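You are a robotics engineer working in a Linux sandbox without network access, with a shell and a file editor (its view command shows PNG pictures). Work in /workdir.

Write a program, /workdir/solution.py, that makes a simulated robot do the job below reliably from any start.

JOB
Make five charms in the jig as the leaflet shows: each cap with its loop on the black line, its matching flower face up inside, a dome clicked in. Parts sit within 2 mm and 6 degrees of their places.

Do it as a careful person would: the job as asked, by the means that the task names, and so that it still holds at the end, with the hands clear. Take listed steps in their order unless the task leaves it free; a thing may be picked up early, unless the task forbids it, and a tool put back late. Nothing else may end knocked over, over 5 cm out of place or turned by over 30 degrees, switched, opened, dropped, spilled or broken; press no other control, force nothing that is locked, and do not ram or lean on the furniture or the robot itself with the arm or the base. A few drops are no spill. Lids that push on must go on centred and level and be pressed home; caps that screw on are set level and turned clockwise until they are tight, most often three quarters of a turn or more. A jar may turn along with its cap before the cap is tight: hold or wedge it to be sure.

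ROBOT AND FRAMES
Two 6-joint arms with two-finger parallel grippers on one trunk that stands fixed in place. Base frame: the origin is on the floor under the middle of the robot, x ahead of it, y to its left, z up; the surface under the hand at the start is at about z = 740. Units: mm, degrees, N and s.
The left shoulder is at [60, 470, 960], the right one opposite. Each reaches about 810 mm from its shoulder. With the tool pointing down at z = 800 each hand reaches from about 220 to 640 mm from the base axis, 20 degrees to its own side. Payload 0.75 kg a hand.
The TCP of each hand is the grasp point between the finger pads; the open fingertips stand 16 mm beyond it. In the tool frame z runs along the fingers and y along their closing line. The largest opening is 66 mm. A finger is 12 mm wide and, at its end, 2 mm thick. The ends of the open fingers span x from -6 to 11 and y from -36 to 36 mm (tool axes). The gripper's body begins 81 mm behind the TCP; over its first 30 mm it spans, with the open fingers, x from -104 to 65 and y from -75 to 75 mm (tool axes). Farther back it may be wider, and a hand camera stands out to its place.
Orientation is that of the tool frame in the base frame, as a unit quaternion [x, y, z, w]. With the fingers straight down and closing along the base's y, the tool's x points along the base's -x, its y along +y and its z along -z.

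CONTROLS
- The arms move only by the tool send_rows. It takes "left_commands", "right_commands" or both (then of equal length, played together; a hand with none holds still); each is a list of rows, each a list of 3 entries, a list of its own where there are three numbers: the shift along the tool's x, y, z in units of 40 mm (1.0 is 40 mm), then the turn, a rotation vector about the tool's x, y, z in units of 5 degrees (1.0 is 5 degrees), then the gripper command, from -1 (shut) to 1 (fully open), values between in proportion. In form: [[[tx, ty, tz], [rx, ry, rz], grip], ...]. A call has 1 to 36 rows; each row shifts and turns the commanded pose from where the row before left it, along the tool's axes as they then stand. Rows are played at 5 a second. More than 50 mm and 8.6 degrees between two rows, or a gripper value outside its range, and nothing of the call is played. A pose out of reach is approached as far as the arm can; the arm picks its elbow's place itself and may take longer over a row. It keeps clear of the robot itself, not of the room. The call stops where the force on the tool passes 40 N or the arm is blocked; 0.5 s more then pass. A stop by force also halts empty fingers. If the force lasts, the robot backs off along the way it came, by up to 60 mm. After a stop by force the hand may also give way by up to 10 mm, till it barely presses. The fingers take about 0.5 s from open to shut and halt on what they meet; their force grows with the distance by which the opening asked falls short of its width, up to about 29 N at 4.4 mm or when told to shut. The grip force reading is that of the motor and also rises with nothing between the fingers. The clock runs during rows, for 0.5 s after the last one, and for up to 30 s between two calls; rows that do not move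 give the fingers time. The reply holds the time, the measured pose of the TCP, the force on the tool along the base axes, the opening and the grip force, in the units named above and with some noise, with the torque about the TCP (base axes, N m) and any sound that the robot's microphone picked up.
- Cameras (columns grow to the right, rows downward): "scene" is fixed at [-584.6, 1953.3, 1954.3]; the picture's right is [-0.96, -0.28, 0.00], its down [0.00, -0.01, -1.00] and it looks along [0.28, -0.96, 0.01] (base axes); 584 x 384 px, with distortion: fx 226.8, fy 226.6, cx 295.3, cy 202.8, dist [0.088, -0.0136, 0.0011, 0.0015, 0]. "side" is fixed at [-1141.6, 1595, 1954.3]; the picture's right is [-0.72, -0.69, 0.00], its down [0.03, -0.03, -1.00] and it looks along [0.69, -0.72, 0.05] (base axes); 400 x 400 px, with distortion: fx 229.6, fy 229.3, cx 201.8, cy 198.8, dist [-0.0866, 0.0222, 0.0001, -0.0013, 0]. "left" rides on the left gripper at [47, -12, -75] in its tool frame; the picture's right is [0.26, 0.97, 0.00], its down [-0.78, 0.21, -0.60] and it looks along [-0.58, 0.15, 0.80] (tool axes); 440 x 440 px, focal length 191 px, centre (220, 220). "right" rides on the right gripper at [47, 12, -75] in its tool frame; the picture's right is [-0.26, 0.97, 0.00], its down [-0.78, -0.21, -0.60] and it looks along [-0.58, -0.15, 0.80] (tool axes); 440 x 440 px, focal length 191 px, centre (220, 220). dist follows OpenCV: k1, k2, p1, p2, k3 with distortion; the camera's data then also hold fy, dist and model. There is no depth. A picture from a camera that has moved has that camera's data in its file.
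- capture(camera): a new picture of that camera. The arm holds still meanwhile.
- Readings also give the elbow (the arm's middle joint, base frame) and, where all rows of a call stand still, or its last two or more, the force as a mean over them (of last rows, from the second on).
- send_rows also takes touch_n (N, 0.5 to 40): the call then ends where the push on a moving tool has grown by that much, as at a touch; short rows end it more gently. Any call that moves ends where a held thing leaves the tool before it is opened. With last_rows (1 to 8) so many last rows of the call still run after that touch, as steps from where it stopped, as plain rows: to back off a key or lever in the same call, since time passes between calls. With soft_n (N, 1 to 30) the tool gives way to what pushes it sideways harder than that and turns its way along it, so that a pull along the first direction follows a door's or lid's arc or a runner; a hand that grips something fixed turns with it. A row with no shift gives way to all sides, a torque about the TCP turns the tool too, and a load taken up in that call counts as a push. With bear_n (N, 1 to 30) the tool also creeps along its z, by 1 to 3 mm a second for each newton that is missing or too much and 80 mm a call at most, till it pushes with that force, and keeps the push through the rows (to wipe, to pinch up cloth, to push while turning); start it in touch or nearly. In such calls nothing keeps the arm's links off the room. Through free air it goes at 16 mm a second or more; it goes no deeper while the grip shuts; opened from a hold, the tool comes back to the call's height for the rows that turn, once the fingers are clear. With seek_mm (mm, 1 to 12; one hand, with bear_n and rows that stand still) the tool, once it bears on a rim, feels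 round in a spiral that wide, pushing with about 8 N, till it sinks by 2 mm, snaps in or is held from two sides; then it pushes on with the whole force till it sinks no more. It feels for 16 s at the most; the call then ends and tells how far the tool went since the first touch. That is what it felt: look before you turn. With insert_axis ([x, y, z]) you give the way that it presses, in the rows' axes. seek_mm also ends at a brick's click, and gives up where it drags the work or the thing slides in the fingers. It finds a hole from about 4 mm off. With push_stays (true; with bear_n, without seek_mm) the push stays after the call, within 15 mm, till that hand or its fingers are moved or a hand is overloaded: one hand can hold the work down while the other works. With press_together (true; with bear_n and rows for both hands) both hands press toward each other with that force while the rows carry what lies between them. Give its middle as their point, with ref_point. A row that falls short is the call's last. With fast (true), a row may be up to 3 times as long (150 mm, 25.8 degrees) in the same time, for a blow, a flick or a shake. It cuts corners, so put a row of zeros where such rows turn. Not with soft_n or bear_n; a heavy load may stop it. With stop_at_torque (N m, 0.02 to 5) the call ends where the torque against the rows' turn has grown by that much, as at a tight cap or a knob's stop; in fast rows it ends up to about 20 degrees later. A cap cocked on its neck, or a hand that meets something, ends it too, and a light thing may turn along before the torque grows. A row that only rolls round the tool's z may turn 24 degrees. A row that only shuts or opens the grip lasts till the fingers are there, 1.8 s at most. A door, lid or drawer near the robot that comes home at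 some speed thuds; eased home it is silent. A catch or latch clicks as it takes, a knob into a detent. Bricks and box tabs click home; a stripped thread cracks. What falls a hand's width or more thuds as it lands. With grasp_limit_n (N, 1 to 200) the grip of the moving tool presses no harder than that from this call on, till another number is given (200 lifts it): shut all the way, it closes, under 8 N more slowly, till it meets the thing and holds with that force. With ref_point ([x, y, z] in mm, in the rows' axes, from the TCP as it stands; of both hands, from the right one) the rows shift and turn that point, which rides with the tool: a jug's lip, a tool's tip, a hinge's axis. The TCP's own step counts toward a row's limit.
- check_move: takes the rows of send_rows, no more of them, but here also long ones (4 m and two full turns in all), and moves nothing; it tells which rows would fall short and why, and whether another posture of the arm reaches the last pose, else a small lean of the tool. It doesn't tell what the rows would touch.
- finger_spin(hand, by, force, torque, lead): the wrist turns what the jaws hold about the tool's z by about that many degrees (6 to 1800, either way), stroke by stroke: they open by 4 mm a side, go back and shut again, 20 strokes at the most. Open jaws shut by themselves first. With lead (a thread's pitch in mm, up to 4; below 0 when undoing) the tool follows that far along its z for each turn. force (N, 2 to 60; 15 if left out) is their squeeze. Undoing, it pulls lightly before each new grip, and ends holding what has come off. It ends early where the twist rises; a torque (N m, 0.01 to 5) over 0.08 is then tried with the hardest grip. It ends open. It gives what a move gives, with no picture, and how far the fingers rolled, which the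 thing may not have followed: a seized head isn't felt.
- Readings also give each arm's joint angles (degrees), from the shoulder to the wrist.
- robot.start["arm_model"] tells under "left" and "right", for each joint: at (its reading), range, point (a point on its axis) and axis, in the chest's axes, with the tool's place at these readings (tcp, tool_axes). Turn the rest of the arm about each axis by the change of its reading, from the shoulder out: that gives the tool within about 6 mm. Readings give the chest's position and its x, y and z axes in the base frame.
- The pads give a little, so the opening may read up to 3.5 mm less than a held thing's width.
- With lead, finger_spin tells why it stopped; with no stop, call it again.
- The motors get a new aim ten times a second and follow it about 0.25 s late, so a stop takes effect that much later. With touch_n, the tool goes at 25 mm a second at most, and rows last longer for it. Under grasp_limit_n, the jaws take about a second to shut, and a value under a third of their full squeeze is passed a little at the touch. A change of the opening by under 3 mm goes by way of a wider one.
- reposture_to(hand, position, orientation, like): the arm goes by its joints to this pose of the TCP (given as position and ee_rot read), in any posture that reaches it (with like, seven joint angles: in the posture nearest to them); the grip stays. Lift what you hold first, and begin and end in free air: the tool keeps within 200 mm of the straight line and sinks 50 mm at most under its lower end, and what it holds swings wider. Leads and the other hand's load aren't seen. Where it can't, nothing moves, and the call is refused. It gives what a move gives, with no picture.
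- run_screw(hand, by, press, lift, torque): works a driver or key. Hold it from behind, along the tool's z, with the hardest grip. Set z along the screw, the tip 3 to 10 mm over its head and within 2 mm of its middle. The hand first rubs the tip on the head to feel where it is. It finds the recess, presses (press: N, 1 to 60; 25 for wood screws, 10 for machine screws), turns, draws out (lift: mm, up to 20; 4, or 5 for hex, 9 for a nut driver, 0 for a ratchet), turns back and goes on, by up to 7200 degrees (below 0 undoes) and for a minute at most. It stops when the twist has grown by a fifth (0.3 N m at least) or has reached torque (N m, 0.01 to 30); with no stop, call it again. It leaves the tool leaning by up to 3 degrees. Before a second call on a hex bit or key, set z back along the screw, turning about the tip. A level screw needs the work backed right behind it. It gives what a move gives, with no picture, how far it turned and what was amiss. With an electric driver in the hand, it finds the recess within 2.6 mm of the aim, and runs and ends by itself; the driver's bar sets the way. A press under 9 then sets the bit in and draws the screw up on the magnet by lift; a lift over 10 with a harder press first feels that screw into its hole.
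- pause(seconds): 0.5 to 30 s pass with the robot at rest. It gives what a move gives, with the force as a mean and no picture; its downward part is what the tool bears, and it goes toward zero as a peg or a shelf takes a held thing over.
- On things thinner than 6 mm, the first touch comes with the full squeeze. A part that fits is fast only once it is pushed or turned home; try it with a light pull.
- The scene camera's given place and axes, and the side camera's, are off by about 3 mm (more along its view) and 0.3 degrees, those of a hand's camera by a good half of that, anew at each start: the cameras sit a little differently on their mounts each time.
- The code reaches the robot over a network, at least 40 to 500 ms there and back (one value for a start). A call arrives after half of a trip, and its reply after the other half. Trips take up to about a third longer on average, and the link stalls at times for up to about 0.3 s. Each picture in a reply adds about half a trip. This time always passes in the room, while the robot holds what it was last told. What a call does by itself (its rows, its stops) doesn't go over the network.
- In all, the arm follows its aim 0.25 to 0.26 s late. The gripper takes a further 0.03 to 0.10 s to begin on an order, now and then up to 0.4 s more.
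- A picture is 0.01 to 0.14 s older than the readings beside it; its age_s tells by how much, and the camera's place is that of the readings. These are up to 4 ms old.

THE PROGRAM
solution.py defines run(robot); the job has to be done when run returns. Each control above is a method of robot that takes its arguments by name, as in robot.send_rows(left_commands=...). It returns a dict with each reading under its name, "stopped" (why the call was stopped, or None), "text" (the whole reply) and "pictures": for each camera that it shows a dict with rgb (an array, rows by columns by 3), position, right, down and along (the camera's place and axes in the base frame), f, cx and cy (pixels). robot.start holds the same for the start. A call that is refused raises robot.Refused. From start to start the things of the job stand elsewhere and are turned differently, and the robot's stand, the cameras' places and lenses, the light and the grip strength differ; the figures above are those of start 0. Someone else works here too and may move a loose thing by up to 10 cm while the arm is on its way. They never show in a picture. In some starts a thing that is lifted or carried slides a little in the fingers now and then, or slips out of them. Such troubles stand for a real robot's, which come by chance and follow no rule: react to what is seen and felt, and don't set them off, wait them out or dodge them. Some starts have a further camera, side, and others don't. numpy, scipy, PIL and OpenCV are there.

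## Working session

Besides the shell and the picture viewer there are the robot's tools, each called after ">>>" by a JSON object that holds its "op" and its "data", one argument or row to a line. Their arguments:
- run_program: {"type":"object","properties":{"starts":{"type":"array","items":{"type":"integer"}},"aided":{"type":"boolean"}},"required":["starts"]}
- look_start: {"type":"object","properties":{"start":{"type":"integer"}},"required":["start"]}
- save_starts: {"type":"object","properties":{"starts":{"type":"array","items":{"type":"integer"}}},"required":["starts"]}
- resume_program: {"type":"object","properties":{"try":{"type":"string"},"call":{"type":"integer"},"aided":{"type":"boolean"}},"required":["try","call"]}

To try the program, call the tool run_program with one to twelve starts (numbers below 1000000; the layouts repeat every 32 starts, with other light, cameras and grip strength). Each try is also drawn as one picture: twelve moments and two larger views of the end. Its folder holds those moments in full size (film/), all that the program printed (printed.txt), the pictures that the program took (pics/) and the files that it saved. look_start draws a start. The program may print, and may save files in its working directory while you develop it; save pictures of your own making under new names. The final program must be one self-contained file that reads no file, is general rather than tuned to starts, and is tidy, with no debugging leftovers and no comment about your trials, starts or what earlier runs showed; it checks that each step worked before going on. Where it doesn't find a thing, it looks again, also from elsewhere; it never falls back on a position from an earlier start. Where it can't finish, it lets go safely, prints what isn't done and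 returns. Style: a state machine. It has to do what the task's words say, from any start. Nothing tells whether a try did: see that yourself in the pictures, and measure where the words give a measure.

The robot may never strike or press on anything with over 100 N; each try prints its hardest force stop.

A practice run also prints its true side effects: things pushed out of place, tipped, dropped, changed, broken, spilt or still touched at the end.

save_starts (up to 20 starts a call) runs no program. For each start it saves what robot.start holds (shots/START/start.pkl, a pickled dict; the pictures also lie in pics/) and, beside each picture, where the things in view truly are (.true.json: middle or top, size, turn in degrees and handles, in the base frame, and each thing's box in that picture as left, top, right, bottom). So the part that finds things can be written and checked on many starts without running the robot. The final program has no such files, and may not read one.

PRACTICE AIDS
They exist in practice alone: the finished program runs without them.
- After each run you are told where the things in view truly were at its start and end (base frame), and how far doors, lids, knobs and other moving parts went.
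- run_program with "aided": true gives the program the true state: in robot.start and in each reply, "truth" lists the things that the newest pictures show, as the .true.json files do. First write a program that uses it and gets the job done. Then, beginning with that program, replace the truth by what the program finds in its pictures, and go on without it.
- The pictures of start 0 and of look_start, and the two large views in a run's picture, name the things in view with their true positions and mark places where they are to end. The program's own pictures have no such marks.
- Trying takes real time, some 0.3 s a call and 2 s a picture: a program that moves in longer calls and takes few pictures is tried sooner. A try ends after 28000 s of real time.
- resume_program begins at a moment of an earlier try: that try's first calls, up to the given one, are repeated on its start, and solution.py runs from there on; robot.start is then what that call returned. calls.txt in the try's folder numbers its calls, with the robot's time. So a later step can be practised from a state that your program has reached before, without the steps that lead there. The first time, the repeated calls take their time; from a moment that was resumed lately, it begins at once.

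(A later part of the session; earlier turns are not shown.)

View /workdir/v/a.png

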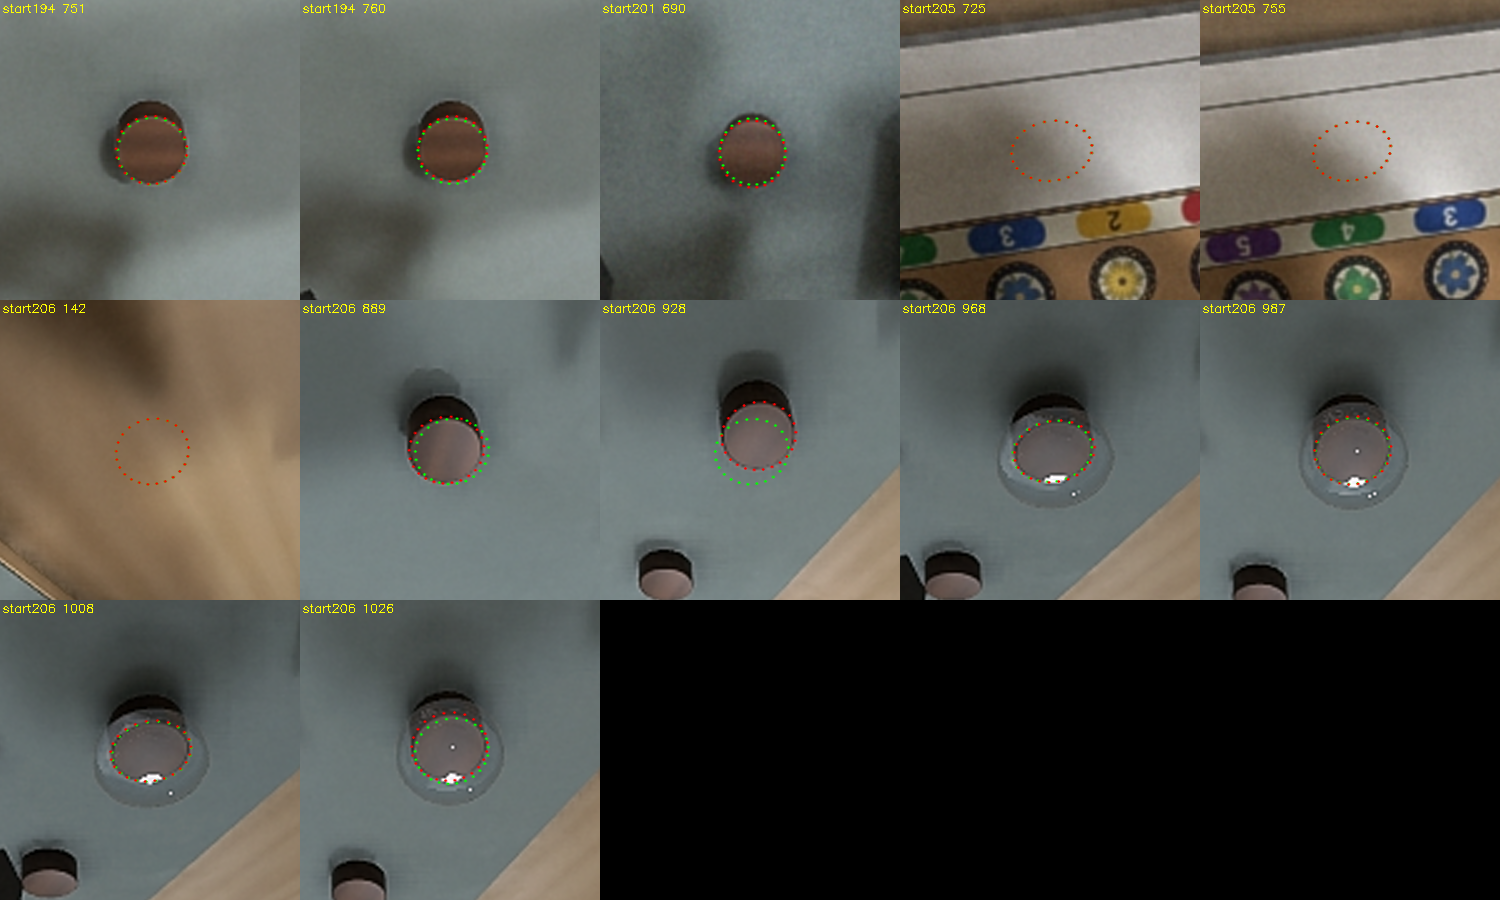

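```bash
cd /workdir && wc -l src/*.py && cat src/a_geom.py src/b_view.py
```

```text
  256 src/a_geom.py
  314 src/b_view.py
  350 src/c_parts.py
  183 src/d_arm.py
  124 src/d_plan.py
  739 src/e_task.py
 1966 total
"""Makes five bottle-cap charms in the jig, in the order of the leaflet.

The arms are soft and read their own pose only roughly, so every pick and placement is steered by the
hand cameras: models of the fingers, the jig and the parts are fitted to edges in the pictures.
Units: mm, degrees, N. A pose is a 4 x 4 matrix in the base frame.
"""
import copy
import itertools
from collections import Counter
from dataclasses import dataclass, field, replace
from enum import Enum, auto
from functools import cached_property

import cv2
import numpy as np

SIDES = ("left", "right")
COLOURS = ("red", "yellow", "blue", "green", "purple")  # pockets 1 to 5


# ---------------------------------------------------------------------------- geometry

def unit(v):
    v = np.asarray(v, float)
    return v / np.maximum(np.linalg.norm(v, axis=-1, keepdims=True), 1e-12)


def norm(v):
    return float(np.linalg.norm(v))


def wrap(angle):
    return (angle + 180.0) % 360.0 - 180.0


def bearing(v):
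    return float(np.degrees(np.arctan2(v[1], v[0])))


def angle_between(a, b):
    return float(np.degrees(np.arccos(np.clip(unit(a) @ unit(b), -1, 1))))


def turn(vector):
    """The rotation matrix of a rotation vector."""
    return cv2.Rodrigues(np.radians(np.asarray(vector, float)))[0]


def turn_vector(rotation):
    return np.degrees(cv2.Rodrigues(np.ascontiguousarray(rotation[:3, :3]))[0].ravel())


def about(axis, angle):
    """The rotation about a base axis; for an array of angles, an array of them."""
    i, j, c, s = (axis + 1) % 3, (axis + 2) % 3, np.cos(np.radians(angle)), np.sin(np.radians(angle))
    result = np.zeros(np.shape(angle) + (3, 3))
    result[..., axis, axis], result[..., i, i], result[..., j, j], result[..., j, i], result[..., i, j] = 1, c, c, s, -s
    return result


def about_y(angle):
    return about(1, angle)


def about_z(angle):
    return about(2, angle)


def from_quaternion(q):
    q = unit(q)
    return turn(unit(q[:3]) * np.degrees(2 * np.arctan2(norm(q[:3]), q[3])))


def to_quaternion(rotation):
    vector = turn_vector(rotation)
    half = np.radians(norm(vector)) / 2
    return np.r_[unit(vector) * np.sin(half), np.cos(half)]


def pose(rotation=None, position=(0, 0, 0)):
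    result = np.eye(4)
    if rotation is not None:
        result[:3, :3] = rotation
    result[:3, 3] = position
    return result


def inverse(t):
    return pose(t[:3, :3].T, -t[:3, :3].T @ t[:3, 3])


def carry(t, points):
    """Points given in the frame t, in the frame that t is given in."""
    return np.asarray(points, float) @ t[:3, :3].T + t[:3, 3]


def shifted(t, by):
    return pose(t[:3, :3], t[:3, 3] + by)


def above(t, height):
    return shifted(t, (0, 0, height))


def varied(t, change):
    """t shifted by change[:3] and turned by change[3:], both in its own axes."""
    return t @ pose(turn(change[3:]), change[:3])


def difference(a, b):
    """The change that varies a into b."""
    d = inverse(a) @ b
    return np.r_[d[:3, 3], turn_vector(d)]


def tilt_of(t):
    return angle_between(t[:3, 2], (0, 0, 1))


def flat_distance(a, b):
    return float(np.hypot(a[0] - b[0], a[1] - b[1]))


def leaning(heading, lean):
    """Tool axes with the fingers down, tipped by lean toward heading; the closing line stays level."""
    return about_z(heading) @ about_y(180.0 - lean)


def heading_of(t):
    return wrap(bearing(t[:3, 1]) - 90.0)


# ---------------------------------------------------------------------------- the robot's build

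SHOULDER = {"left": np.array([60.0, 470.0, 960.0]), "right": np.array([60.0, -470.0, 960.0])}
MIRROR = {"left": -1.0, "right": 1.0}
UPPER_ARM, FOREARM, HAND_LENGTH = np.array([59.6, 0.0, 300.0]), 300.0, 199.75
WRIST_REACH, MOST_SWING = 594.0, 66.0  # a shoulder that swings in farther brings the arm to the trunk
TIP = np.array([3.9, 0.0, 15.6])  # middle between the fingertips' end edges, tool frame
TIP_HALF_WIDTH = 5.1
FULL_OPENING = 66.0
CAMERA_MOUNT = {
    "left": pose(about_z(165.18) @ about_y(36.61) @ about_z(-90.03), (47.35, -12.45, -75.7)),
    "right": pose(about_z(-165.13) @ about_y(36.64) @ about_z(-90.01), (47.3, 12.55, -76.0)),
}


def tool_at(side, q):
    """The tool's pose at the six joint angles q, by the nominal build."""
    m = MIRROR[side]
    upper = about_z(m * q[0]) @ about_y(q[1])
    fore = upper @ about_y(q[2])
    hand = fore @ about_z(m * q[3]) @ about_y(q[4]) @ about_z(m * q[5])
    return pose(hand, SHOULDER[side] + upper @ UPPER_ARM + fore[:, 2] * FOREARM + hand[:, 2] * HAND_LENGTH)


def wrist_of(side, t):
    """The wrist's place as seen from the shoulder."""
    return t[..., :3, 3] - t[..., :3, 2] * HAND_LENGTH - SHOULDER[side]


def within_reach(side, t, reach):
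    """t, shifted level as far as is needed to keep the wrist within reach and the arm off the trunk."""
    m, wrist = MIRROR[side], wrist_of(side, t)
    radius = min(np.hypot(*wrist[:2]), np.sqrt(reach ** 2 - wrist[2] ** 2))
    return shifted(t, about_z(m * min(m * bearing(wrist), MOST_SWING + 2)) @ (radius, 0, wrist[2]) - wrist)


def joints_at(side, t):
    """The inverse of tool_at, with the elbow up and the wrist bent down; t may be an array of poses."""
    m, upper, crook = MIRROR[side], norm(UPPER_ARM), np.arctan2(UPPER_ARM[0], UPPER_ARM[2])
    x, y, z = np.moveaxis(wrist_of(side, t), -1, 0)
    bend = np.arccos(np.clip((x * x + y * y + z * z - upper ** 2 - FOREARM ** 2) / (2 * upper * FOREARM), -1, 1))
    slope = np.arctan2(np.hypot(x, y), z) - np.arctan2(FOREARM * np.sin(bend), upper + FOREARM * np.cos(bend))
    swing = np.arctan2(y, x)
    w = about_y(-np.degrees(slope + bend)) @ about_z(-np.degrees(swing)) @ t[..., :3, :3]
    roll, spin = np.arctan2(w[..., 1, 2], w[..., 0, 2]), np.arctan2(w[..., 2, 1], -w[..., 2, 0])
    pitch = np.arccos(np.clip(w[..., 2, 2], -1, 1))
    return np.degrees(np.stack([m * swing, slope - crook, bend + crook, m * roll, pitch, m * spin], -1))


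def blend_readings(side, t, q):
    """The joint angles from the readings of the tool's pose and of the joints, which are rounded about alike."""
    exact = joints_at(side, t)
    slope = np.array([difference(t, tool_at(side, exact + 0.01 * e)) / 0.01 for e in np.eye(6)]).T
    return exact + np.linalg.solve(slope.T @ slope + np.eye(6), np.clip(wrap(q - exact), -1, 1))


class Calibration:
    """A Kalman filter on how the arms truly differ from their readings, fed with views of the jig.

    Each arm has six joint offsets, two sags, a shift of its base and a shift and turn of its hand;
    the last six states are the jig's pose.
    """
    SPREAD = np.r_[1.5, 1.5, 1.5, 4.0, 2.0, 3.0, 0.6, 0.6, [1.0] * 3, [0.6] * 3, [0.3] * 3]
    NOISE = np.r_[[0.5] * 3, [0.2] * 3]
    JIG_SPREAD = np.r_[[50.0] * 3, [15.0] * 3]
    JIG_DRIFT = np.r_[0.1, 0.1, 0.02, 0.02, 0.02, 0.05]

    def __init__(self):
        n = len(self.SPREAD)
        self.block = {"left": slice(0, n), "right": slice(n, 2 * n)}
        self.state = np.zeros(2 * n + 6)
        self.covariance = np.diag(np.r_[self.SPREAD, self.SPREAD, self.JIG_SPREAD] ** 2)
        self.jig = None

    @staticmethod
    def _slack(errors, q):
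        fore, upper = np.sin(np.radians([q[..., 1] + q[..., 2], q[..., 1] + 11.0]))
        return errors[:6] + np.stack([upper + fore - 1.6, fore - 0.9], -1) * errors[6:8] @ np.eye(6)[1:3]

    def tool(self, side, q, state=None):
        """Where the tool truly is when the joints read q."""
        e = (self.state if state is None else state)[self.block[side]]
        return varied(shifted(tool_at(side, q + self._slack(e, q)), e[8:11]), e[11:17])

    def joints(self, side, t):
        """What the joints read when the tool truly is at t."""
        e = self.state[self.block[side]]
        q = joints_at(side, pose(None, -e[8:11]) @ t @ inverse(varied(np.eye(4), e[11:17])))
        return q - self._slack(e, q - e[:6])

    def forget_jig(self, rough):
        """Starts the jig's pose afresh, because it was first found or has been moved."""
        self.jig = rough
        self.covariance[-6:] = 0
        self.covariance[:, -6:] = 0
        self.covariance[-6:, -6:] = np.diag(self.JIG_SPREAD ** 2)

    def _expectation(self, side, q, seen, state):
        def misfit(s):
            return difference(seen, inverse(self.tool(side, q, s)) @ varied(self.jig, s[-6:]))
        value, slope = misfit(state), np.zeros((6, len(state)))
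        for i in itertools.chain(range(len(state))[self.block[side]], range(len(state))[-6:]):
            slope[:, i] = (misfit(state + 0.01 * np.eye(len(state))[i]) - value) / 0.01
        return value, slope

    def learn(self, side, q, seen, covariance):
        """Takes in the jig's pose as seen in the tool frame."""
        lever = np.eye(6)
        lever[:3, 3:] = np.cross(np.eye(3), inverse(seen)[:3, 3]).T * -np.pi / 180
        noise = covariance + lever @ np.diag(self.NOISE ** 2) @ lever.T
        self.covariance[-6:, -6:] += np.diag(self.JIG_DRIFT ** 2)
        state = self.state
        for attempt in range(3):
            value, slope = self._expectation(side, q, seen, state)
            spread = slope @ self.covariance @ slope.T + noise
            if attempt == 0 and value @ np.linalg.solve(spread, value) > 60:
                self.forget_jig(self.tool(side, q) @ seen)
                continue
            gain = self.covariance @ slope.T @ np.linalg.inv(spread)
            state = self.state - gain @ (value + slope @ (self.state - state))
        self.covariance = self.covariance - gain @ spread @ gain.T
        self.jig = varied(self.jig, state[-6:])
        self.state = np.r_[state[:-6], np.zeros(6)]


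# ---------------------------------------------------------------------------- pictures and edge fitting

@dataclass
class Edges:
    """Points on a thing's edges. Going along direction, the colour rises by contrast toward the right."""
    points: np.ndarray
    directions: np.ndarray
    contrast: np.ndarray

    def __add__(self, other):
        return Edges(*(np.vstack([a, b]) for a, b in zip(vars(self).values(), vars(other).values())))

    def __getitem__(self, keep):
        return Edges(*(a[keep] for a in vars(self).values()))


NO_EDGES = Edges(*np.zeros((3, 0, 3)))
BRIGHTER, DARKER = np.ones(3), -np.ones(3)


def edges_through(points, directions, contrast):
    return Edges(points, unit(directions), np.tile(contrast / np.abs(contrast).sum(), (len(points), 1)))


def line(a, b, count, contrast):
    a, b = np.array(a, float), np.array(b, float)
    return edges_through(a + (np.arange(count)[:, None] + 0.5) / count * (b - a), np.tile(b - a, (count, 1)), contrast)


def ring(radius, z=0.0, count=36, start=0.0, end=360.0):
    angles = np.radians(start + (np.arange(count) + 0.5) / count * (end - start))
    return np.c_[radius * np.cos(angles), radius * np.sin(angles), np.full(count, z)]


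def arc(centre, radius, count, contrast, start=0.0, end=360.0):
    """An edge round centre; contrast is the outside's colour less the inside's."""
    spokes = ring(radius, 0.0, count, start, end)
    return edges_through(spokes + centre, np.cross((0, 0, 1), spokes), contrast)


def rectangle(x0, x1, y0, y1, spacing, contrast):
    corners = [(x0, y0, 0), (x1, y0, 0), (x1, y1, 0), (x0, y1, 0), (x0, y0, 0)]
    return sum((line(a, b, max(1, round(norm(np.subtract(a, b)) / spacing)), contrast)
                for a, b in zip(corners, corners[1:])), NO_EDGES)


def finger_edges(opening):
    """The outline of the two fingertips, in the tool frame."""
    result = NO_EDGES
    for s in (-1, 1):
        def at(x, y, z):
            return x, s * (opening / 2 + y), z
        for a, b, count in ((at(7.8, 0, 15.63), at(-0.1, 0, 15.63), 6),
                            (at(-2.3, 0.27, 12.63), at(-11.5, 2.7, -14.37), 14),
                            (at(11.9, 10.39, -2.37), at(9.5, 1.99, 12.63), 14)):
            result += line(*(a, b)[::s], count, BRIGHTER)
    return result


FINGER_BLOCKS = (  # corners of convex blocks that cover a finger; y counts outward from its inner face
    [(9.2, 0, 15.8), (9.2, 0.6, 15.8), (-1.5, 0, 15.8), (-28, 6.5, -62), (-28, 28, -62), (16.5, 3.5, -28), (16.5, 26, -28)],
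    [(16.5, 3.5, -28), (16.5, 26, -28), (23, 4, -35), (23, 28, -35), (25, 5, -48), (25, 30, -48),
     (19, 6, -70), (19, 36, -70), (-20, 6, -62), (-20, 30, -62)],
)


@dataclass
class Fit:
    pose: np.ndarray
    support: float  # share of the visible edge points that lie on an edge of the picture
    count: int  # how many do
    covariance: np.ndarray


class View:
    """One picture of a hand camera, with the pose that the hand had."""

    def __init__(self, picture, tool, mount, opening, gains):
        self.rgb = np.asarray(picture["rgb"], np.float32) * gains.astype(np.float32)
        self.shade = np.log(self.rgb.mean(-1) + 10)
        self.focal = picture["f"]
        self.centre = np.array([picture["cx"], picture["cy"]]) - 0.5
        self.tool, self.mount = tool, mount
        self.free = np.zeros(self.rgb.shape[:2], np.uint8)
        self.free[3:-12, 3:-3] = 1
        for block, s in itertools.product(FINGER_BLOCKS, (-1, 1)):
            self.hide(carry(tool, (np.array(block, float) + (0, opening / 2, 0)) * (1, s, 1)))

    @property
    def camera(self):
        return self.tool @ self.mount

    def eye(self, t):
        """The camera's place in the frame t."""
        return carry(inverse(t), self.camera[:3, 3])

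    def project(self, points):
        p = carry(inverse(self.camera), points)
        return self.centre + self.focal * p[..., :2] / np.maximum(p[..., 2:], 1.0)

    def on_level(self, pixels, z):
        """Where the rays through these pixels meet the level z."""
        pixels, camera = np.asarray(pixels, float), self.camera
        rays = np.concatenate([(pixels - self.centre) / self.focal, np.ones_like(pixels[..., :1])], -1) @ camera[:3, :3].T
        return camera[:3, 3] + rays * (z - camera[2, 3]) / np.minimum(rays[..., 2:], -1e-3)

    def hide(self, points):
        """Marks what lies behind the hull of these points as not to be seen."""
        points = points[carry(inverse(self.camera), points)[:, 2] > 5]
        if len(points):
            hull = cv2.convexHull(self.project(points).round().astype(np.int32))
            self.free = self.free.copy()
            cv2.fillConvexPoly(self.free, hull, 0)
            cv2.polylines(self.free, [hull], True, 0, 3)

    @staticmethod
    def _sample(image, pixels, how):
        flat = pixels.reshape(-1, 2).astype(np.float32)
        grid = np.resize(flat, (len(flat) // 1024 + 1, 1024, 2))
        values = cv2.remap(image, grid, None, how, borderMode=cv2.BORDER_REPLICATE)
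        return values.reshape(-1, *image.shape[2:])[:len(flat)].reshape(*pixels.shape[:-1], *image.shape[2:])

    def colours(self, pixels):
        return self._sample(self.rgb, pixels, cv2.INTER_LINEAR)

    def shades(self, pixels):
        return self._sample(self.shade, pixels, cv2.INTER_LINEAR)

    def spots(self, pixels):
        """How much whiter these pixels are than everything a few pixels round them."""
        return self._sample(self._spots, pixels, cv2.INTER_NEAREST)

    @cached_property
    def _spots(self):
        white, rim = np.log(self.rgb.min(-1) + 10), np.zeros((13, 13), np.uint8)
        return white - cv2.dilate(white, cv2.circle(rim, (6, 6), 6, 1))

    def colours_at(self, points):
        return self.colours(self.project(points))

    def sees(self, pixels):
        return self._sample(self.free, pixels, cv2.INTER_NEAREST) > 0

    def lay(self, edges, t):
        """The pixels of a thing's edge points, and the edges' normals there."""
        pixels = self.project(carry(t, edges.points))
        along = unit(self.project(carry(t, edges.points + 0.1 * edges.directions)) - pixels)
        return pixels, along[:, ::-1] * (-1, 1)

    def best_shift(self, edges, pixels, normals, reach):
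        """The shift in the picture at which the edges as a whole meet most contrast."""
        steps = np.arange(-reach, reach + 0.1, 1.0 if reach <= 12 else 2.0)
        shifts = np.array(list(itertools.product(steps, steps)))
        at = pixels + shifts[:, None]
        outer, inner = self.colours(at + 1.5 * normals), self.colours(at - 1.5 * normals)
        rise = ((outer - inner) * edges.contrast).sum(-1) / ((outer + inner).mean(-1) / 2 + 10)
        return shifts[np.argmax((np.clip(rise, -0.25, 0.25) * self.sees(at)).sum(1))]

    def find_edges(self, edges, pixels, normals, reach, least):
        """How far along each normal the picture's edge lies, and whether there is one."""
        steps = np.arange(-reach - 1.5, reach + 1.51, 0.5)
        at = pixels[:, None] + steps[:, None] * normals[:, None]
        profile = sum(self.colours(at + k * (normals[:, ::-1] * (1, -1))[:, None]) for k in (-0.8, 0, 0.8)) / 3
        level = np.einsum("nmc,nc->nm", profile, edges.contrast)
        rise, steps = (level[:, 4:] - level[:, :-4]) / (profile.mean((1, 2))[:, None] + 10), steps[2:-2]
        peak = np.zeros_like(rise)
        peak[:, 1:-1] = (rise[:, 1:-1] >= rise[:, :-2]) & (rise[:, 1:-1] >= rise[:, 2:])
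        merit = peak * rise * np.exp(-0.25 * (steps / reach) ** 2)
        rows, best = np.arange(len(rise)), np.clip(np.argmax(merit, 1), 1, len(steps) - 2)
        before, top, after = (rise[rows, best + k] for k in (-1, 0, 1))
        offset = steps[best] + np.clip(0.25 * (before - after) / np.minimum(before - 2 * top + after, -1e-9), -0.5, 0.5)
        return offset, (merit[rows, best] > 0) & (top > least)

    def fit(self, model, t, spread, shift=8, reaches=(4, 2.5, 1.5), least=0.04):
        """Fits a thing's pose to the picture, starting from t, which is known to within spread.

        model gives the edges that face the camera, from the camera's place in the thing's frame.
        """
        start, prior = t, np.diag(1 / np.square(spread))
        for reach in ([0] if shift else []) + list(reaches):
            edges = model(self.eye(t))
            pixels, normals = self.lay(edges, t)
            visible = self.sees(pixels + 1.5 * normals) & self.sees(pixels - 1.5 * normals)
            if visible.sum() < 8:
                return Fit(start, 0.0, 0, np.linalg.inv(prior))
            edges, pixels, normals = edges[visible], pixels[visible], normals[visible]
            if reach:
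                offset, found = self.find_edges(edges, pixels, normals, reach, least)
            else:
                offset, found = normals @ self.best_shift(edges, pixels, normals, shift), np.ones(len(pixels), bool)
            target, scale = pixels + offset[:, None] * normals, max(0.4, reach / 3) if reach else 50.0
            for _ in range(3):
                local = inverse(self.camera) @ t
                p = carry(local, edges.points)
                misfit = ((self.centre + self.focal * p[:, :2] / p[:, 2:] - target) * normals).sum(1)
                slope = self.focal / p[:, 2:] * np.c_[normals, -(normals * p[:, :2]).sum(1) / p[:, 2]] @ local[:3, :3]
                slope = np.c_[slope, np.radians(np.cross(edges.points, slope))]
                weighted = slope.T * (found / (1 + (misfit / scale) ** 2))
                information = weighted @ slope + prior
                t = varied(t, -np.linalg.solve(information, weighted @ misfit + prior @ difference(start, t)))
        good = found & (np.abs(misfit) < 0.9)
        return Fit(t, float(good.mean()), int(good.sum()), np.linalg.inv(information))


def fit_mount(view, opening):
    """The camera's true place on the hand, from where the fingertips show; None if they don't show well."""
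    view.free[:] = 1
    edges = finger_edges(opening)
    fit = view.fit(lambda eye: edges, view.tool, [3.0] * 3 + [0.01] * 3, shift=9, reaches=(5, 3, 2, 1.5), least=0.12)
    return inverse(fit.pose) @ view.camera if fit.support > 0.85 else None


# ---------------------------------------------------------------------------- the jig

JIG_HALF = np.array([140.0, 36.0])  # its frame: middle of the top face, x toward pocket 5, y toward the lines
PITCH, POCKET_Y, POCKET_RADIUS, POCKET_DEPTH, LABEL_Y = 52.0, 2.0, 16.7, 4.2, -26.4
LABEL_RGB = np.array([[200, 45, 55], [240, 195, 45], [50, 95, 190], [50, 160, 80], [135, 65, 180]], float)
WHITE_RGB, WOOD_RGB = np.array([235.0, 232.0, 222.0]), np.array([215.0, 160.0, 110.0])
HUES = np.array([355.0, 45.0, 218.0, 135.0, 277.0])
JIG_TOP = 769.0  # about


def pocket_x(pocket):
    return (pocket - 2) * PITCH


def past_jig(view, jig):
    """The view for things that lie lower than the jig's top, which may hide them."""
    view, outline = copy.copy(view), rectangle(-140, 140, -36, 36, 6, BRIGHTER).points
    view.hide(carry(jig, np.vstack([outline, outline - (0, 0, 10)])))
    return view


def jig_edges(filled=()):
    result = rectangle(-140, 140, -36, 36, 9, np.array([-1, 0, 0.8])) + rectangle(-135, 135, -33.95, -18.8, 4.5, WOOD_RGB - WHITE_RGB)
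    for pocket in range(5):
        x, rise = pocket_x(pocket), WHITE_RGB - LABEL_RGB[pocket]
        result += arc((x + 11.75, LABEL_Y, 0), 6.73, 6, rise, -70, 70) + arc((x - 11.75, LABEL_Y, 0), 6.73, 6, rise, 110, 250)
        mark = rectangle(x - 1.02, x + 1.02, 19.7, 34.75, 2.5, BRIGHTER)
        result += mark[mark.points[:, 1] > 28] if pocket in filled else mark + arc((x, POCKET_Y, 0), POCKET_RADIUS, 20, BRIGHTER)
    return result


def colour_masks(rgb, least_saturation):
    """For each of the five colours, the pixels that have it."""
    hue, saturation, value = np.moveaxis(cv2.cvtColor(np.ascontiguousarray(rgb, np.float32), cv2.COLOR_RGB2HSV), -1, 0)
    widths, floors = (17, 9, 24, 38, 30), least_saturation + np.array([0.17, 0.27, 0.05, 0.0, 0.0])
    return [(np.abs(wrap(hue - h)) < w) & (saturation > s) & (value > 28) for h, w, s in zip(HUES, widths, floors)]


def guess_jig(view):
    """Rough poses of the jig, the likeliest first, from its row of coloured labels."""
    spots = []
    for pocket, mask in enumerate(colour_masks(cv2.GaussianBlur(view.rgb, (0, 0), 0.8), 0.28)):
        for contour in cv2.findContours(mask.astype(np.uint8) & view.free, cv2.RETR_EXTERNAL, cv2.CHAIN_APPROX_NONE)[0]:
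            outline = view.on_level(contour[:, 0], JIG_TOP)[:, :2].astype(np.float32)
            moments = cv2.moments(cv2.convexHull(outline))
            if len(contour) > 10 and 110 < moments["m00"] < 900:
                spots.append((pocket, np.array([moments["m10"], moments["m01"]]) / moments["m00"]))
    guesses = {}
    for (i, a), (j, b) in itertools.combinations(spots, 2):
        if i == j or not 0.8 < norm(b - a) / abs(j - i) / PITCH < 1.25:
            continue
        step = (b - a) / (j - i)
        members = tuple(n for n, (k, c) in enumerate(spots) if norm(a + (k - i) * step - c) < 7)
        pockets, places = np.array([spots[n][0] for n in members]), np.array([spots[n][1] for n in members])
        step, middle = np.polyfit(pockets - 2, places, 1)
        eye = view.camera[:3, 3]
        label = eye + (np.r_[middle, JIG_TOP] - eye) * PITCH / norm(step)
        guesses[members] = pose(about_z(bearing(step)), label) @ pose(None, (0, -LABEL_Y, 0))
    return [guesses[members] for members in sorted(guesses, key=len, reverse=True)[:3]]


def labels_match(view, jig):
    """Whether the labels that show have their colours. By its edges alone the jig also fits one pocket farther on."""
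    def hue(rgb):
        return unit(np.log(rgb + 10) - np.log(rgb + 10).mean(-1, keepdims=True))
    pockets = np.repeat(np.arange(5), 2)
    pixels = view.project(carry(jig, [(pocket_x(pocket) + dx, LABEL_Y, 0) for pocket in range(5) for dx in (-11, 11)]))
    right = np.argmax(hue(view.colours(pixels)) @ hue(LABEL_RGB).T, 1) == pockets
    return right[view.sees(pixels)].sum() >= view.sees(pixels).sum() / 2


def fit_jig(view, expected, filled):
    """The jig's pose in this view, looked for first where it is expected and then anywhere; or None."""
    edges = jig_edges(filled)
    crosswise = edges[np.abs(edges.directions[:, 1]) > 0.6]  # the long edges fit even if it has slid lengthwise

    def settled(t, reaches):
        fit = view.fit(lambda eye: edges, t, np.r_[[20.0] * 3, [6.0] * 3], 8, reaches)
        across = view.fit(lambda eye: crosswise, fit.pose, np.full(6, 0.01), 0, (1.5,))
        return fit if fit.support > 0.5 and fit.count > 45 and across.support > 0.64 and labels_match(view, fit.pose) else None

    first = None if expected is None else settled(expected, (5, 3, 2, 1.5, 1.5))
    if first and first.support > 0.82:
        return first
    for guess in guess_jig(view):
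        fits = [settled(guess @ pose(turn((roll, 0, 0))), (8, 6, 4, 3, 2, 1.5, 1.5)) for roll in (0, -8, 8)]
        if any(fits):
            return max(filter(None, fits + [first]), key=lambda fit: fit.count)
    return first


def colour_gains(view, jig):
    """Gains on red, green and blue that make the jig's label strip white; None if too little of it shows."""
    pixels = view.project(carry(jig, [(x + dx, LABEL_Y + dy, 0) for x in (-78, -26, 26, 78)
                                      for dx in (-2, 0, 2) for dy in (-3, 0, 3)]))
    colours = view.colours(pixels)[view.sees(pixels)]
    if len(colours) < 9:
        return None
    gains = np.median(WHITE_RGB / colours, 0)
    return gains / gains.mean()
```

```bash
cd /workdir && cat src/c_parts.py
```

```text
# ---------------------------------------------------------------------------- the parts

# A part's frame lies in the middle of its underside; a cap's loop points along y.
RIM, FLOOR, FLOOR_RADIUS, TEETH, TEETH_RADIUS, TEETH_DEPTH = 6.0, 1.6, 12.72, 21, 14.89, 0.97
LOOP, LOOP_RADIUS = np.array([0.0, 18.8, 5.6]), 3.4
FLOWER_RADIUS, FLOWER_TOP = 12.53, 1.7
DOME_RADIUS, DOME_WALL, DOME_TOP, POST_RADIUS = 12.7, 4.8, 8.0, 8.77
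POST_HEIGHT = 8.0
LEVEL = np.r_[5.0, 5.0, 8.0, 1.0, 1.0, 0.01]  # spreads for fits of a round edge: a part that lies flat,
TIPPED = np.r_[5.0, 5.0, 5.0, 10.0, 10.0, 0.01]  # one that may be tipped,
HELD = np.r_[1.0, 1.0, 1.0, 2.0, 2.0, 0.01]  # one that sits in the fingers as it was taken,
LEANING = np.r_[5.0, 5.0, 8.0, 15.0, 15.0, 0.01]  # one that may lean on something,
ASKEW = np.r_[5.0, 5.0, 2.0, 8.0, 8.0, 0.01]  # one that lies in or on a cap,
SEATED = np.r_[2.0, 2.0, 0.3, 0.5, 0.5, 0.01]  # and one that rests in the jig


@dataclass(frozen=True)
class Kind:
    name: str
    width: float  # across the fingers
    gauge: float  # what the opening reads when they hold it
    waist: float  # height at which it is held
    toe: float  # height to which the fingers' lowest corner reaches
    seat: float  # height of its place over the pocket's floor
    clearance: float  # height of the fingers over that floor when they let it go
    squeeze: float  # N


CAP = Kind("cap", 31.2, 30.8, 5.8, 2.8, 0.0, POCKET_DEPTH + 1.5, 12.0)
FLOWER = Kind("flower", 25.4, 24.0, 0.85, -2.2, FLOOR, RIM + 2.0, 6.0)
DOME = Kind("dome", 25.4, 24.4, 2.8, -0.8, FLOOR + FLOWER_TOP, RIM + 2.7, 12.0)


@dataclass(eq=False)
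class Part:
    kind: Kind
    colour: int  # None for a dome
    pose: np.ndarray
    merit: float = 0.0  # how clearly it was seen
    footing: float = -POST_HEIGHT  # height of the surface round it, in its own frame
    lining: float = FLOOR  # height of the pale floor or flower in a cap
    turn_known: bool = False  # whether a cap's loop has been seen
    tilt_known: bool = False  # whether it has been put down flat, or looked at from several sides
    rays: list = field(default_factory=list)  # of its sightings: the arm, its joints, and eye and part in its tool frame

    @property
    def place(self):
        return self.pose[:3, 3]

    @property
    def on_post(self):
        return self.footing == -POST_HEIGHT


def toward_eye(points, eye):
    """How squarely the outside of a part at these points faces the camera, from -1 to 1."""
    return unit(points * (1, 1, 0)) @ unit(eye)


def over_rim(points, eye):
    """Whether these points inside a cap show over its rim."""
    crossing = points + (eye - points) * (RIM - points[:, 2:]) / (eye[2] - points[:, 2:])
    return np.hypot(crossing[:, 0], crossing[:, 1]) < TEETH_RADIUS - 1.2


def floor_model(colour, height=FLOOR):
    edges = arc((0, 0, height), FLOOR_RADIUS, 48, LABEL_RGB[colour] - WHITE_RGB)
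    return lambda eye: edges[over_rim(edges.points, eye)]


def teeth_edges(view, t):
    """The cap's toothed outline, where it stands against the background."""
    def outline(teeth):
        angles, radii = 2 * np.pi * teeth / TEETH, TEETH_RADIUS + TEETH_DEPTH * (4 * np.abs(teeth % 1 - 0.5) - 1)
        return np.c_[radii * np.cos(angles), radii * np.sin(angles), np.full(len(teeth), RIM)]
    teeth = (np.arange(TEETH)[:, None] + (0.16, 0.34, 0.66, 0.84)).ravel()
    points, eye = outline(teeth), view.eye(t)
    away = bearing(-eye)
    wall = np.median(view.colours_at(carry(t, ring(13.8, RIM - 1.3, 12, away - 60, away + 60))), 0)
    contrast = view.colours_at(carry(t, points * (1.2, 1.2, 1))) - wall
    edges = Edges(points, unit(outline(teeth + 0.01) - points), contrast / (np.abs(contrast).sum(1, keepdims=True) + 1))
    return edges[toward_eye(points, eye) < 0.2]


def teeth_turn(view, t):
    """The small turn about its axis that brings the model's teeth onto those in the picture."""
    edges = teeth_edges(view, t)
    points = ring(TEETH_RADIUS, RIM, 8 * TEETH)
    pixels = view.project(carry(t, points))
    use = view.sees(pixels) & (toward_eye(points, view.eye(t)) < 0.2)
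    wall = -view.colours(pixels) @ np.median(edges.contrast, 0)
    wall -= np.convolve(np.r_[wall[-4:], wall, wall[:3]], np.ones(8) / 8, "valid")
    return np.degrees(np.angle((use * wall * np.exp(1j * TEETH * np.arctan2(points[:, 1], points[:, 0]))).sum())) / TEETH


def loop_colours(view, t, turns, spokes, offsets):
    """The log colours at these offsets from the loop's wire, for the cap at t turned by each of these angles,
    and for which turns that place shows."""
    axes = np.array([about_z(angle).T for angle in turns])
    pixels = np.array([view.project(carry(t, (LOOP + spokes * (LOOP_RADIUS + d)) @ axes)) for d in offsets])
    return np.log(view.colours(pixels) + 12), view.sees(pixels).mean((0, 2)) > 0.7


def fit_cap(view, cap, spread, shift):
    """A cap's pose. Its turn is fitted only up to whole teeth, and a known one is kept where they show badly."""
    floor = floor_model(cap.colour, cap.lining)
    rough = view.fit(floor, cap.pose, spread, shift, (4, 3, 2))
    if rough.support < 0.6:
        return rough
    t = rough.pose @ pose(about_z(teeth_turn(view, rough.pose)))
    teeth = teeth_edges(view, t)
    fine = view.fit(lambda eye: floor(eye) + teeth, t, np.r_[spread[:5], 5.0], 0, (1.5, 1.5, 1.5))
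    return rough if cap.turn_known and fine.support < 0.85 else fine


def find_loop(view, t, teeth=TEETH // 2):
    """t turned by at most so many whole teeth so that its loop is where the picture has it; None if that isn't clear."""
    turns = np.arange(-teeth, teeth + 1) * 360 / TEETH
    (inner, wire, outer), seen = loop_colours(view, t, turns, ring(1, 0, 16, -30, 210), (-1.8, 0, 1.8))
    ridge = np.maximum(wire - np.maximum(inner, outer), 0.5 * (np.minimum(inner, outer) - wire)).max(-1)
    strengths = seen * np.sort(np.clip(ridge, 0, 0.25), 1)[:, :12].mean(1)
    second, best = np.sort(strengths)[-2:]
    return t @ pose(about_z(turns[np.argmax(strengths)])) if best > max(0.03, 1.6 * second) else None


def seated_cap(view, cap):
    """The pose of a cap in a pocket. Its teeth show badly there, so its turn is read from the grey loop on the wood."""
    fit = view.fit(floor_model(cap.colour, cap.lining), cap.pose, SEATED, 4, (3, 2, 1.5))
    if fit.support < 0.7:
        return None
    turns, flanks = np.arange(-180, 180, 0.5), np.vstack([ring(1, 0, 8, -35, 55), ring(1, 0, 8, 125, 215)])
    colours, seen = loop_colours(view, fit.pose, turns, flanks, (0, 1, 2, 3))
    colours -= np.median(colours[3], axis=1, keepdims=True)
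    grey, dark = np.tanh(colours @ (-1, 0, 1) / 0.15).mean(-1), np.tanh(np.maximum(-colours.mean(-1), 0) / 0.3).mean(-1)
    merit = seen * (grey[0] + 0.5 * grey[1] - grey[2] - dark[2]) * np.where(np.abs(turns) < 28, 1.0, 0.35)
    near = np.abs(turns - turns[np.argmax(merit)]) < 10
    weights = np.maximum(merit[near] - 0.85 * merit.max() - 0.15 * np.median(merit[near]), 0) + 1e-9
    return fit.pose @ pose(about_z(np.average(turns[near], weights=weights)))


def flower_model(eye):
    return arc((0, 0, FLOWER_TOP), FLOWER_RADIUS, 48, DARKER)


def post_model(eye):
    edges = arc((0, 0, 0), POST_RADIUS, 48, np.array([-1.5, 1, 1]))
    return edges[toward_eye(edges.points, eye * (1, 1, 0)) < 0.15]


def dome_merit(view, t, shifts, count=36):
    """How well the outline of a clear dome shows at t, shifted by each of these in its own axes.

    The outline may be brighter or darker than what is behind it, so only its roughness counts,
    against that of the background just outside.
    """
    spokes, eyes = ring(DOME_RADIUS, 0, count), view.eye(t) - shifts
    far = unit(eyes) @ spokes.T < DOME_RADIUS ** 2 / np.linalg.norm(eyes, axis=1, keepdims=True)
    points = shifts[:, None] + spokes + far[..., None] * (0, 0, DOME_WALL)
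    pixels = view.project(carry(t, points))
    along = unit(view.project(carry(t, points + 0.01 * np.cross((0, 0, 1), spokes))) - pixels)
    outward = along[..., ::-1] * (-1, 1)
    deep, inner, a, b, c = (sum(view.shades(pixels + d * outward + k * along) for k in (-1.2, 0, 1.2)) / 3
                            for d in (-1.6, -0.3, 1.2, 2.7, 4.2))
    slope = (c - a) / 3
    rough = np.maximum(np.abs(inner - a + 1.5 * slope), np.abs(deep - a + 2.8 * slope))
    calm = 1.5 * np.abs(a - 2 * b + c)
    seen = view.sees(pixels + 2 * outward) & view.sees(pixels - outward)
    return (seen * (rough - calm) / (rough + calm + 0.03)).sum(1) / np.maximum(seen.sum(1), count / 2)


def glint(view, t):
    """The strength of the brightest small spot on a dome at t: its glass mirrors the lamps."""
    pixels = view.project(carry(t, np.vstack([ring(radius, DOME_WALL + 1, 64) for radius in np.arange(0.5, 12.5, 0.6)])))
    return float((view.spots(pixels) * view.sees(pixels)).max())


def along_ray(view, t, across, depths):
    """Shifts of t, in its own axes: a square of these ticks at each of these heights along the camera's ray."""
    ray = view.eye(t) / view.eye(t)[2]
    return np.array([(x, y, 0) for x in across for y in across]) + np.asarray(depths)[:, None, None] * ray


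def fit_dome(view, t, spread):
    """A dome's pose from its outline alone; only its place is fitted."""
    across, depths = np.linspace(-2.5, 2.5, 26) * min(spread[0], 2.4), np.linspace(-2, 2, 9) * min(spread[2], 4)
    shifts = along_ray(view, t, across, depths).reshape(-1, 3)
    merit = dome_merit(view, t, shifts)
    weight = 40 * merit - 0.5 * np.square(shifts / spread[:3]).sum(1)
    best = int(np.argmax(weight))
    weight = np.exp(weight - weight[best])
    return Fit(t @ pose(None, weight @ shifts / weight.sum()), float(merit[best]), 0, None)


def refit(view, part, spread, shift=6):
    """The part's pose in this view, starting from where it is thought to be; None if it doesn't show there."""
    if part.kind is CAP:
        fit, least = fit_cap(view, part, spread, shift), 0.72
    elif part.kind is FLOWER:
        fit, least = view.fit(flower_model, part.pose, spread, shift, (3, 2, 1.5, 1.5)), 0.65
    elif part.on_post:
        fit, least = view.fit(post_model, part.pose, spread, shift, (3, 2, 1.5, 1.5), 0.02), 0.7
    else:
        fit, least = fit_dome(view, part.pose, spread), 0.3
    return fit.pose if fit.support > least else None


def fit_leaning(views, part):
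    """The pose of a cap or a flower that may lean any way; None if it doesn't show.

    To one view a round edge looks alike when it leans toward the camera or away from it; the other views decide.
    """
    model = flower_model if part.kind is FLOWER else floor_model(part.colour, part.lining)
    level, options = pose(about_z(bearing(part.pose[:3, 0])), part.place), []
    views = [view for view in views if view.sees(view.project(carry(level, ring(FLOWER_RADIUS)))).mean() > 0.6]
    for view, tipping in itertools.product(views, np.vstack([np.zeros(3), ring(28, 0, 6)])):
        fit = view.fit(model, level @ pose(turn(tipping)), LEANING, 12, (6, 4, 3, 2, 1.5))
        if fit.support > 0.7 and fit.pose[2, 2] > 0.5:
            fits = [other.fit(model, fit.pose, HELD, 3, (2, 1.5)) for other in views]
            changes = np.array([difference(fit.pose, other.pose) for other in fits])
            supports = np.array([other.support for other in fits])
            agreement = (supports - 0.01 * np.square(changes / HELD).sum(1)).mean()
            options.append((agreement, varied(fit.pose, np.average(changes, 0, supports + 1e-9))))
    agreement, t = max(options, key=lambda option: option[0], default=(0, None))
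    return t if agreement > 0.55 else None


# ---------------------------------------------------------------------------- spotting parts

CHROMA_AXES = np.array([1.0, -0.5 + 0.866j, -0.5 - 0.866j], np.complex64)
TINTS, BROWN = (2.0, 50.0, -148.0, 133.0, -74.0), 22.0  # directions of chroma
TINT_WIDTHS = (24.0, 28.0, 40.0, 48.0, 38.0)
BLEED = 0.45  # how much of the background's colour runs into a cap's thin wall


def chroma(rgb):
    """Hue and saturation as a complex number, whatever the strength of the light."""
    return np.log(rgb + 10) @ CHROMA_AXES


def tint(chromas, direction, width=24.0):
    """How strongly colours lean toward this direction and no other; it is about halved at width degrees off."""
    turned = chromas * np.complex64(np.exp(-1j * np.radians(direction)))
    return np.maximum(turned.real - np.abs(turned.imag) * 24 / width, 0)


def middling(chromas):
    return np.median(chromas.real) + 1j * np.median(chromas.imag)


def colours_round(view, t, radius, z):
    return view.colours_at(carry(t, ring(radius, z, 16)))


class Chart:
    """A view's chroma redrawn from straight above, for things at one level."""
    MARGIN = 18  # cells
    CELL = 1.5

    def __init__(self, view, level):
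        eye = view.camera[:3, 3]
        half = 1.5 * (eye[2] - level) + self.MARGIN * self.CELL
        ticks = np.arange(-half, half, self.CELL)
        self.points = np.stack(np.broadcast_arrays(eye[0] + ticks, eye[1] + ticks[:, None], level), -1)
        pixels = view.project(self.points)
        self.chroma = chroma(view.colours(pixels))
        self.free = view.sees(pixels) & (unit(eye - self.points)[..., 2] > 0.55)

    def _around(self, image, radius, count=12):
        size = len(image) - 2 * self.MARGIN
        corners = self.MARGIN + (ring(radius, 0, count)[:, :2] / self.CELL).round().astype(int)
        return np.array([image[j:j + size, i:i + size] for i, j in corners])

    def around(self, radius):
        """For each cell, the chroma on a circle round it."""
        return self._around(self.chroma, radius)

    def peaks(self, merits, least):
        """The places round which the merit is high in most directions, as (merit, point)."""
        merit = np.sort(merits * self._around(self.free, 14), 0)[2:7].mean(0).astype(np.float32)
        top = (merit > least) & (merit == cv2.dilate(merit, np.ones((17, 17))))
        return zip(merit[top], self._around(self.points, 0, 1)[0][top])


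def shows_flower(view, t, colour):
    """Whether a flower of this colour lies face up at t."""
    petals, margin = (chroma(colours_round(view, t, radius, FLOWER_TOP)) for radius in (5.5, 11.2))
    return np.median(tint(petals - margin[np.argsort(np.abs(margin))[:8]].mean(), TINTS[colour])) > 0.15


def looks_right(view, part):
    """Whether the colours in and round a fitted part are those of its kind."""
    if part.kind is FLOWER:
        return shows_flower(view, part.pose, part.colour)
    if part.kind is CAP:
        floor, behind = colours_round(view, part.pose, 10.5, part.lining), colours_round(view, part.pose, 20.0, RIM)
        walls = np.array([colours_round(view, part.pose, *at) for at in ((13.2, 3), (13.7, 4), (14.2, 5), (14.8, 5.5))])
        wall, pale = walls[np.argmin(walls.sum(-1), 0), np.arange(len(floor))], middling(chroma(floor))
        own = middling(chroma(wall) - pale - BLEED * (chroma(behind) - pale))
        return (abs(wrap(np.degrees(np.angle(own)) - TINTS[part.colour])) < TINT_WIDTHS[part.colour] and abs(own) > 0.14
                and abs(pale) < 0.4 and np.median(floor.min(-1)) > 2 * np.median(wall.min(-1)))
    post, beside = (colours_round(view, part.pose, radius, 0) for radius in (5.0, 17.0))
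    brown = np.sort(tint(chroma(post), BROWN))[2] > np.sort(tint(chroma(beside), BROWN))[-4] + 0.04
    return (brown and np.sort(np.abs(chroma(post)))[-3] < 0.55 and np.median(post) < 1.15 * np.median(beside)
            and fit_dome(view, part.pose, np.r_[0.6, 0.6, 1.5]).support + glint(view, part.pose) > 0.5)


def spot_parts(view, level, fallen=False):
    """The caps, the flowers and the domes on posts that this view shows at about that level. Fallen ones may lean."""
    chart, found = Chart(view, level), []

    def consider(kind, colour, height, peaks):
        for merit, point in peaks:
            guess = Part(kind, colour, pose(None, point - (0, 0, height)), float(merit))
            part = replace(guess, pose=refit(view, guess, LEVEL, 4))
            if part.pose is None and fallen and kind is not DOME:
                part.pose = fit_leaning([view], guess)
            if part.pose is not None and looks_right(view, part):
                if kind is CAP and (turned := find_loop(view, part.pose)) is not None:
                    part.pose = turned
                found.append(part)

    middle, beside = chart.around(5.5), chart.around(16)
    bleed = middle + BLEED * (chart.around(22) - middle)
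    walls = np.array([chart.around(radius) - bleed for radius in (12, 13.5, 15, 16.5)])
    for colour, (direction, width) in enumerate(zip(TINTS, TINT_WIDTHS)):
        consider(CAP, colour, 4.0, chart.peaks(tint(walls, direction, width).max(0) * (np.abs(middle) < 0.4), 0.08))
        consider(FLOWER, colour, FLOWER_TOP, chart.peaks(tint(middle, direction) - tint(beside, direction), 0.25))
    consider(DOME, None, 0.0, chart.peaks(tint(chart.around(4), BROWN) - tint(beside, BROWN), 0.08))
    return found


def spot_loose_domes(views, surface):
    """The upright domes on the plane of the pose surface, within about 100 mm of its origin.

    An outline counts only where most of the views also show a glint.
    """
    ticks = np.arange(-100, 100, 0.7)
    shifts = np.stack(np.broadcast_arrays(ticks, ticks[:, None], 0.0), -1)
    disc = cv2.getStructuringElement(cv2.MORPH_ELLIPSE, (31, 31))
    tops = [view.project(carry(surface, shifts + (0, 0, DOME_WALL + 1))) for view in views]
    sparkle = np.median([cv2.dilate(view.spots(top) * view.sees(top), disc) for view, top in zip(views, tops)], 0)
    merit, outline, likely = np.minimum(sparkle, 0.6) / 2, np.zeros_like(sparkle), sparkle > 0.13
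    if not likely.any():
        return []
    for view in views:
        outline[likely] = dome_merit(view, surface, shifts[likely])
        merit += cv2.GaussianBlur(cv2.dilate(outline, np.ones((3, 3))), (0, 0), 0.7) / len(views)
    top = (merit > 0.5) & (merit == cv2.dilate(merit, disc))
    return [Part(DOME, None, surface @ pose(None, shift), float(value), 0.0) for shift, value in zip(shifts[top], merit[top])]
```

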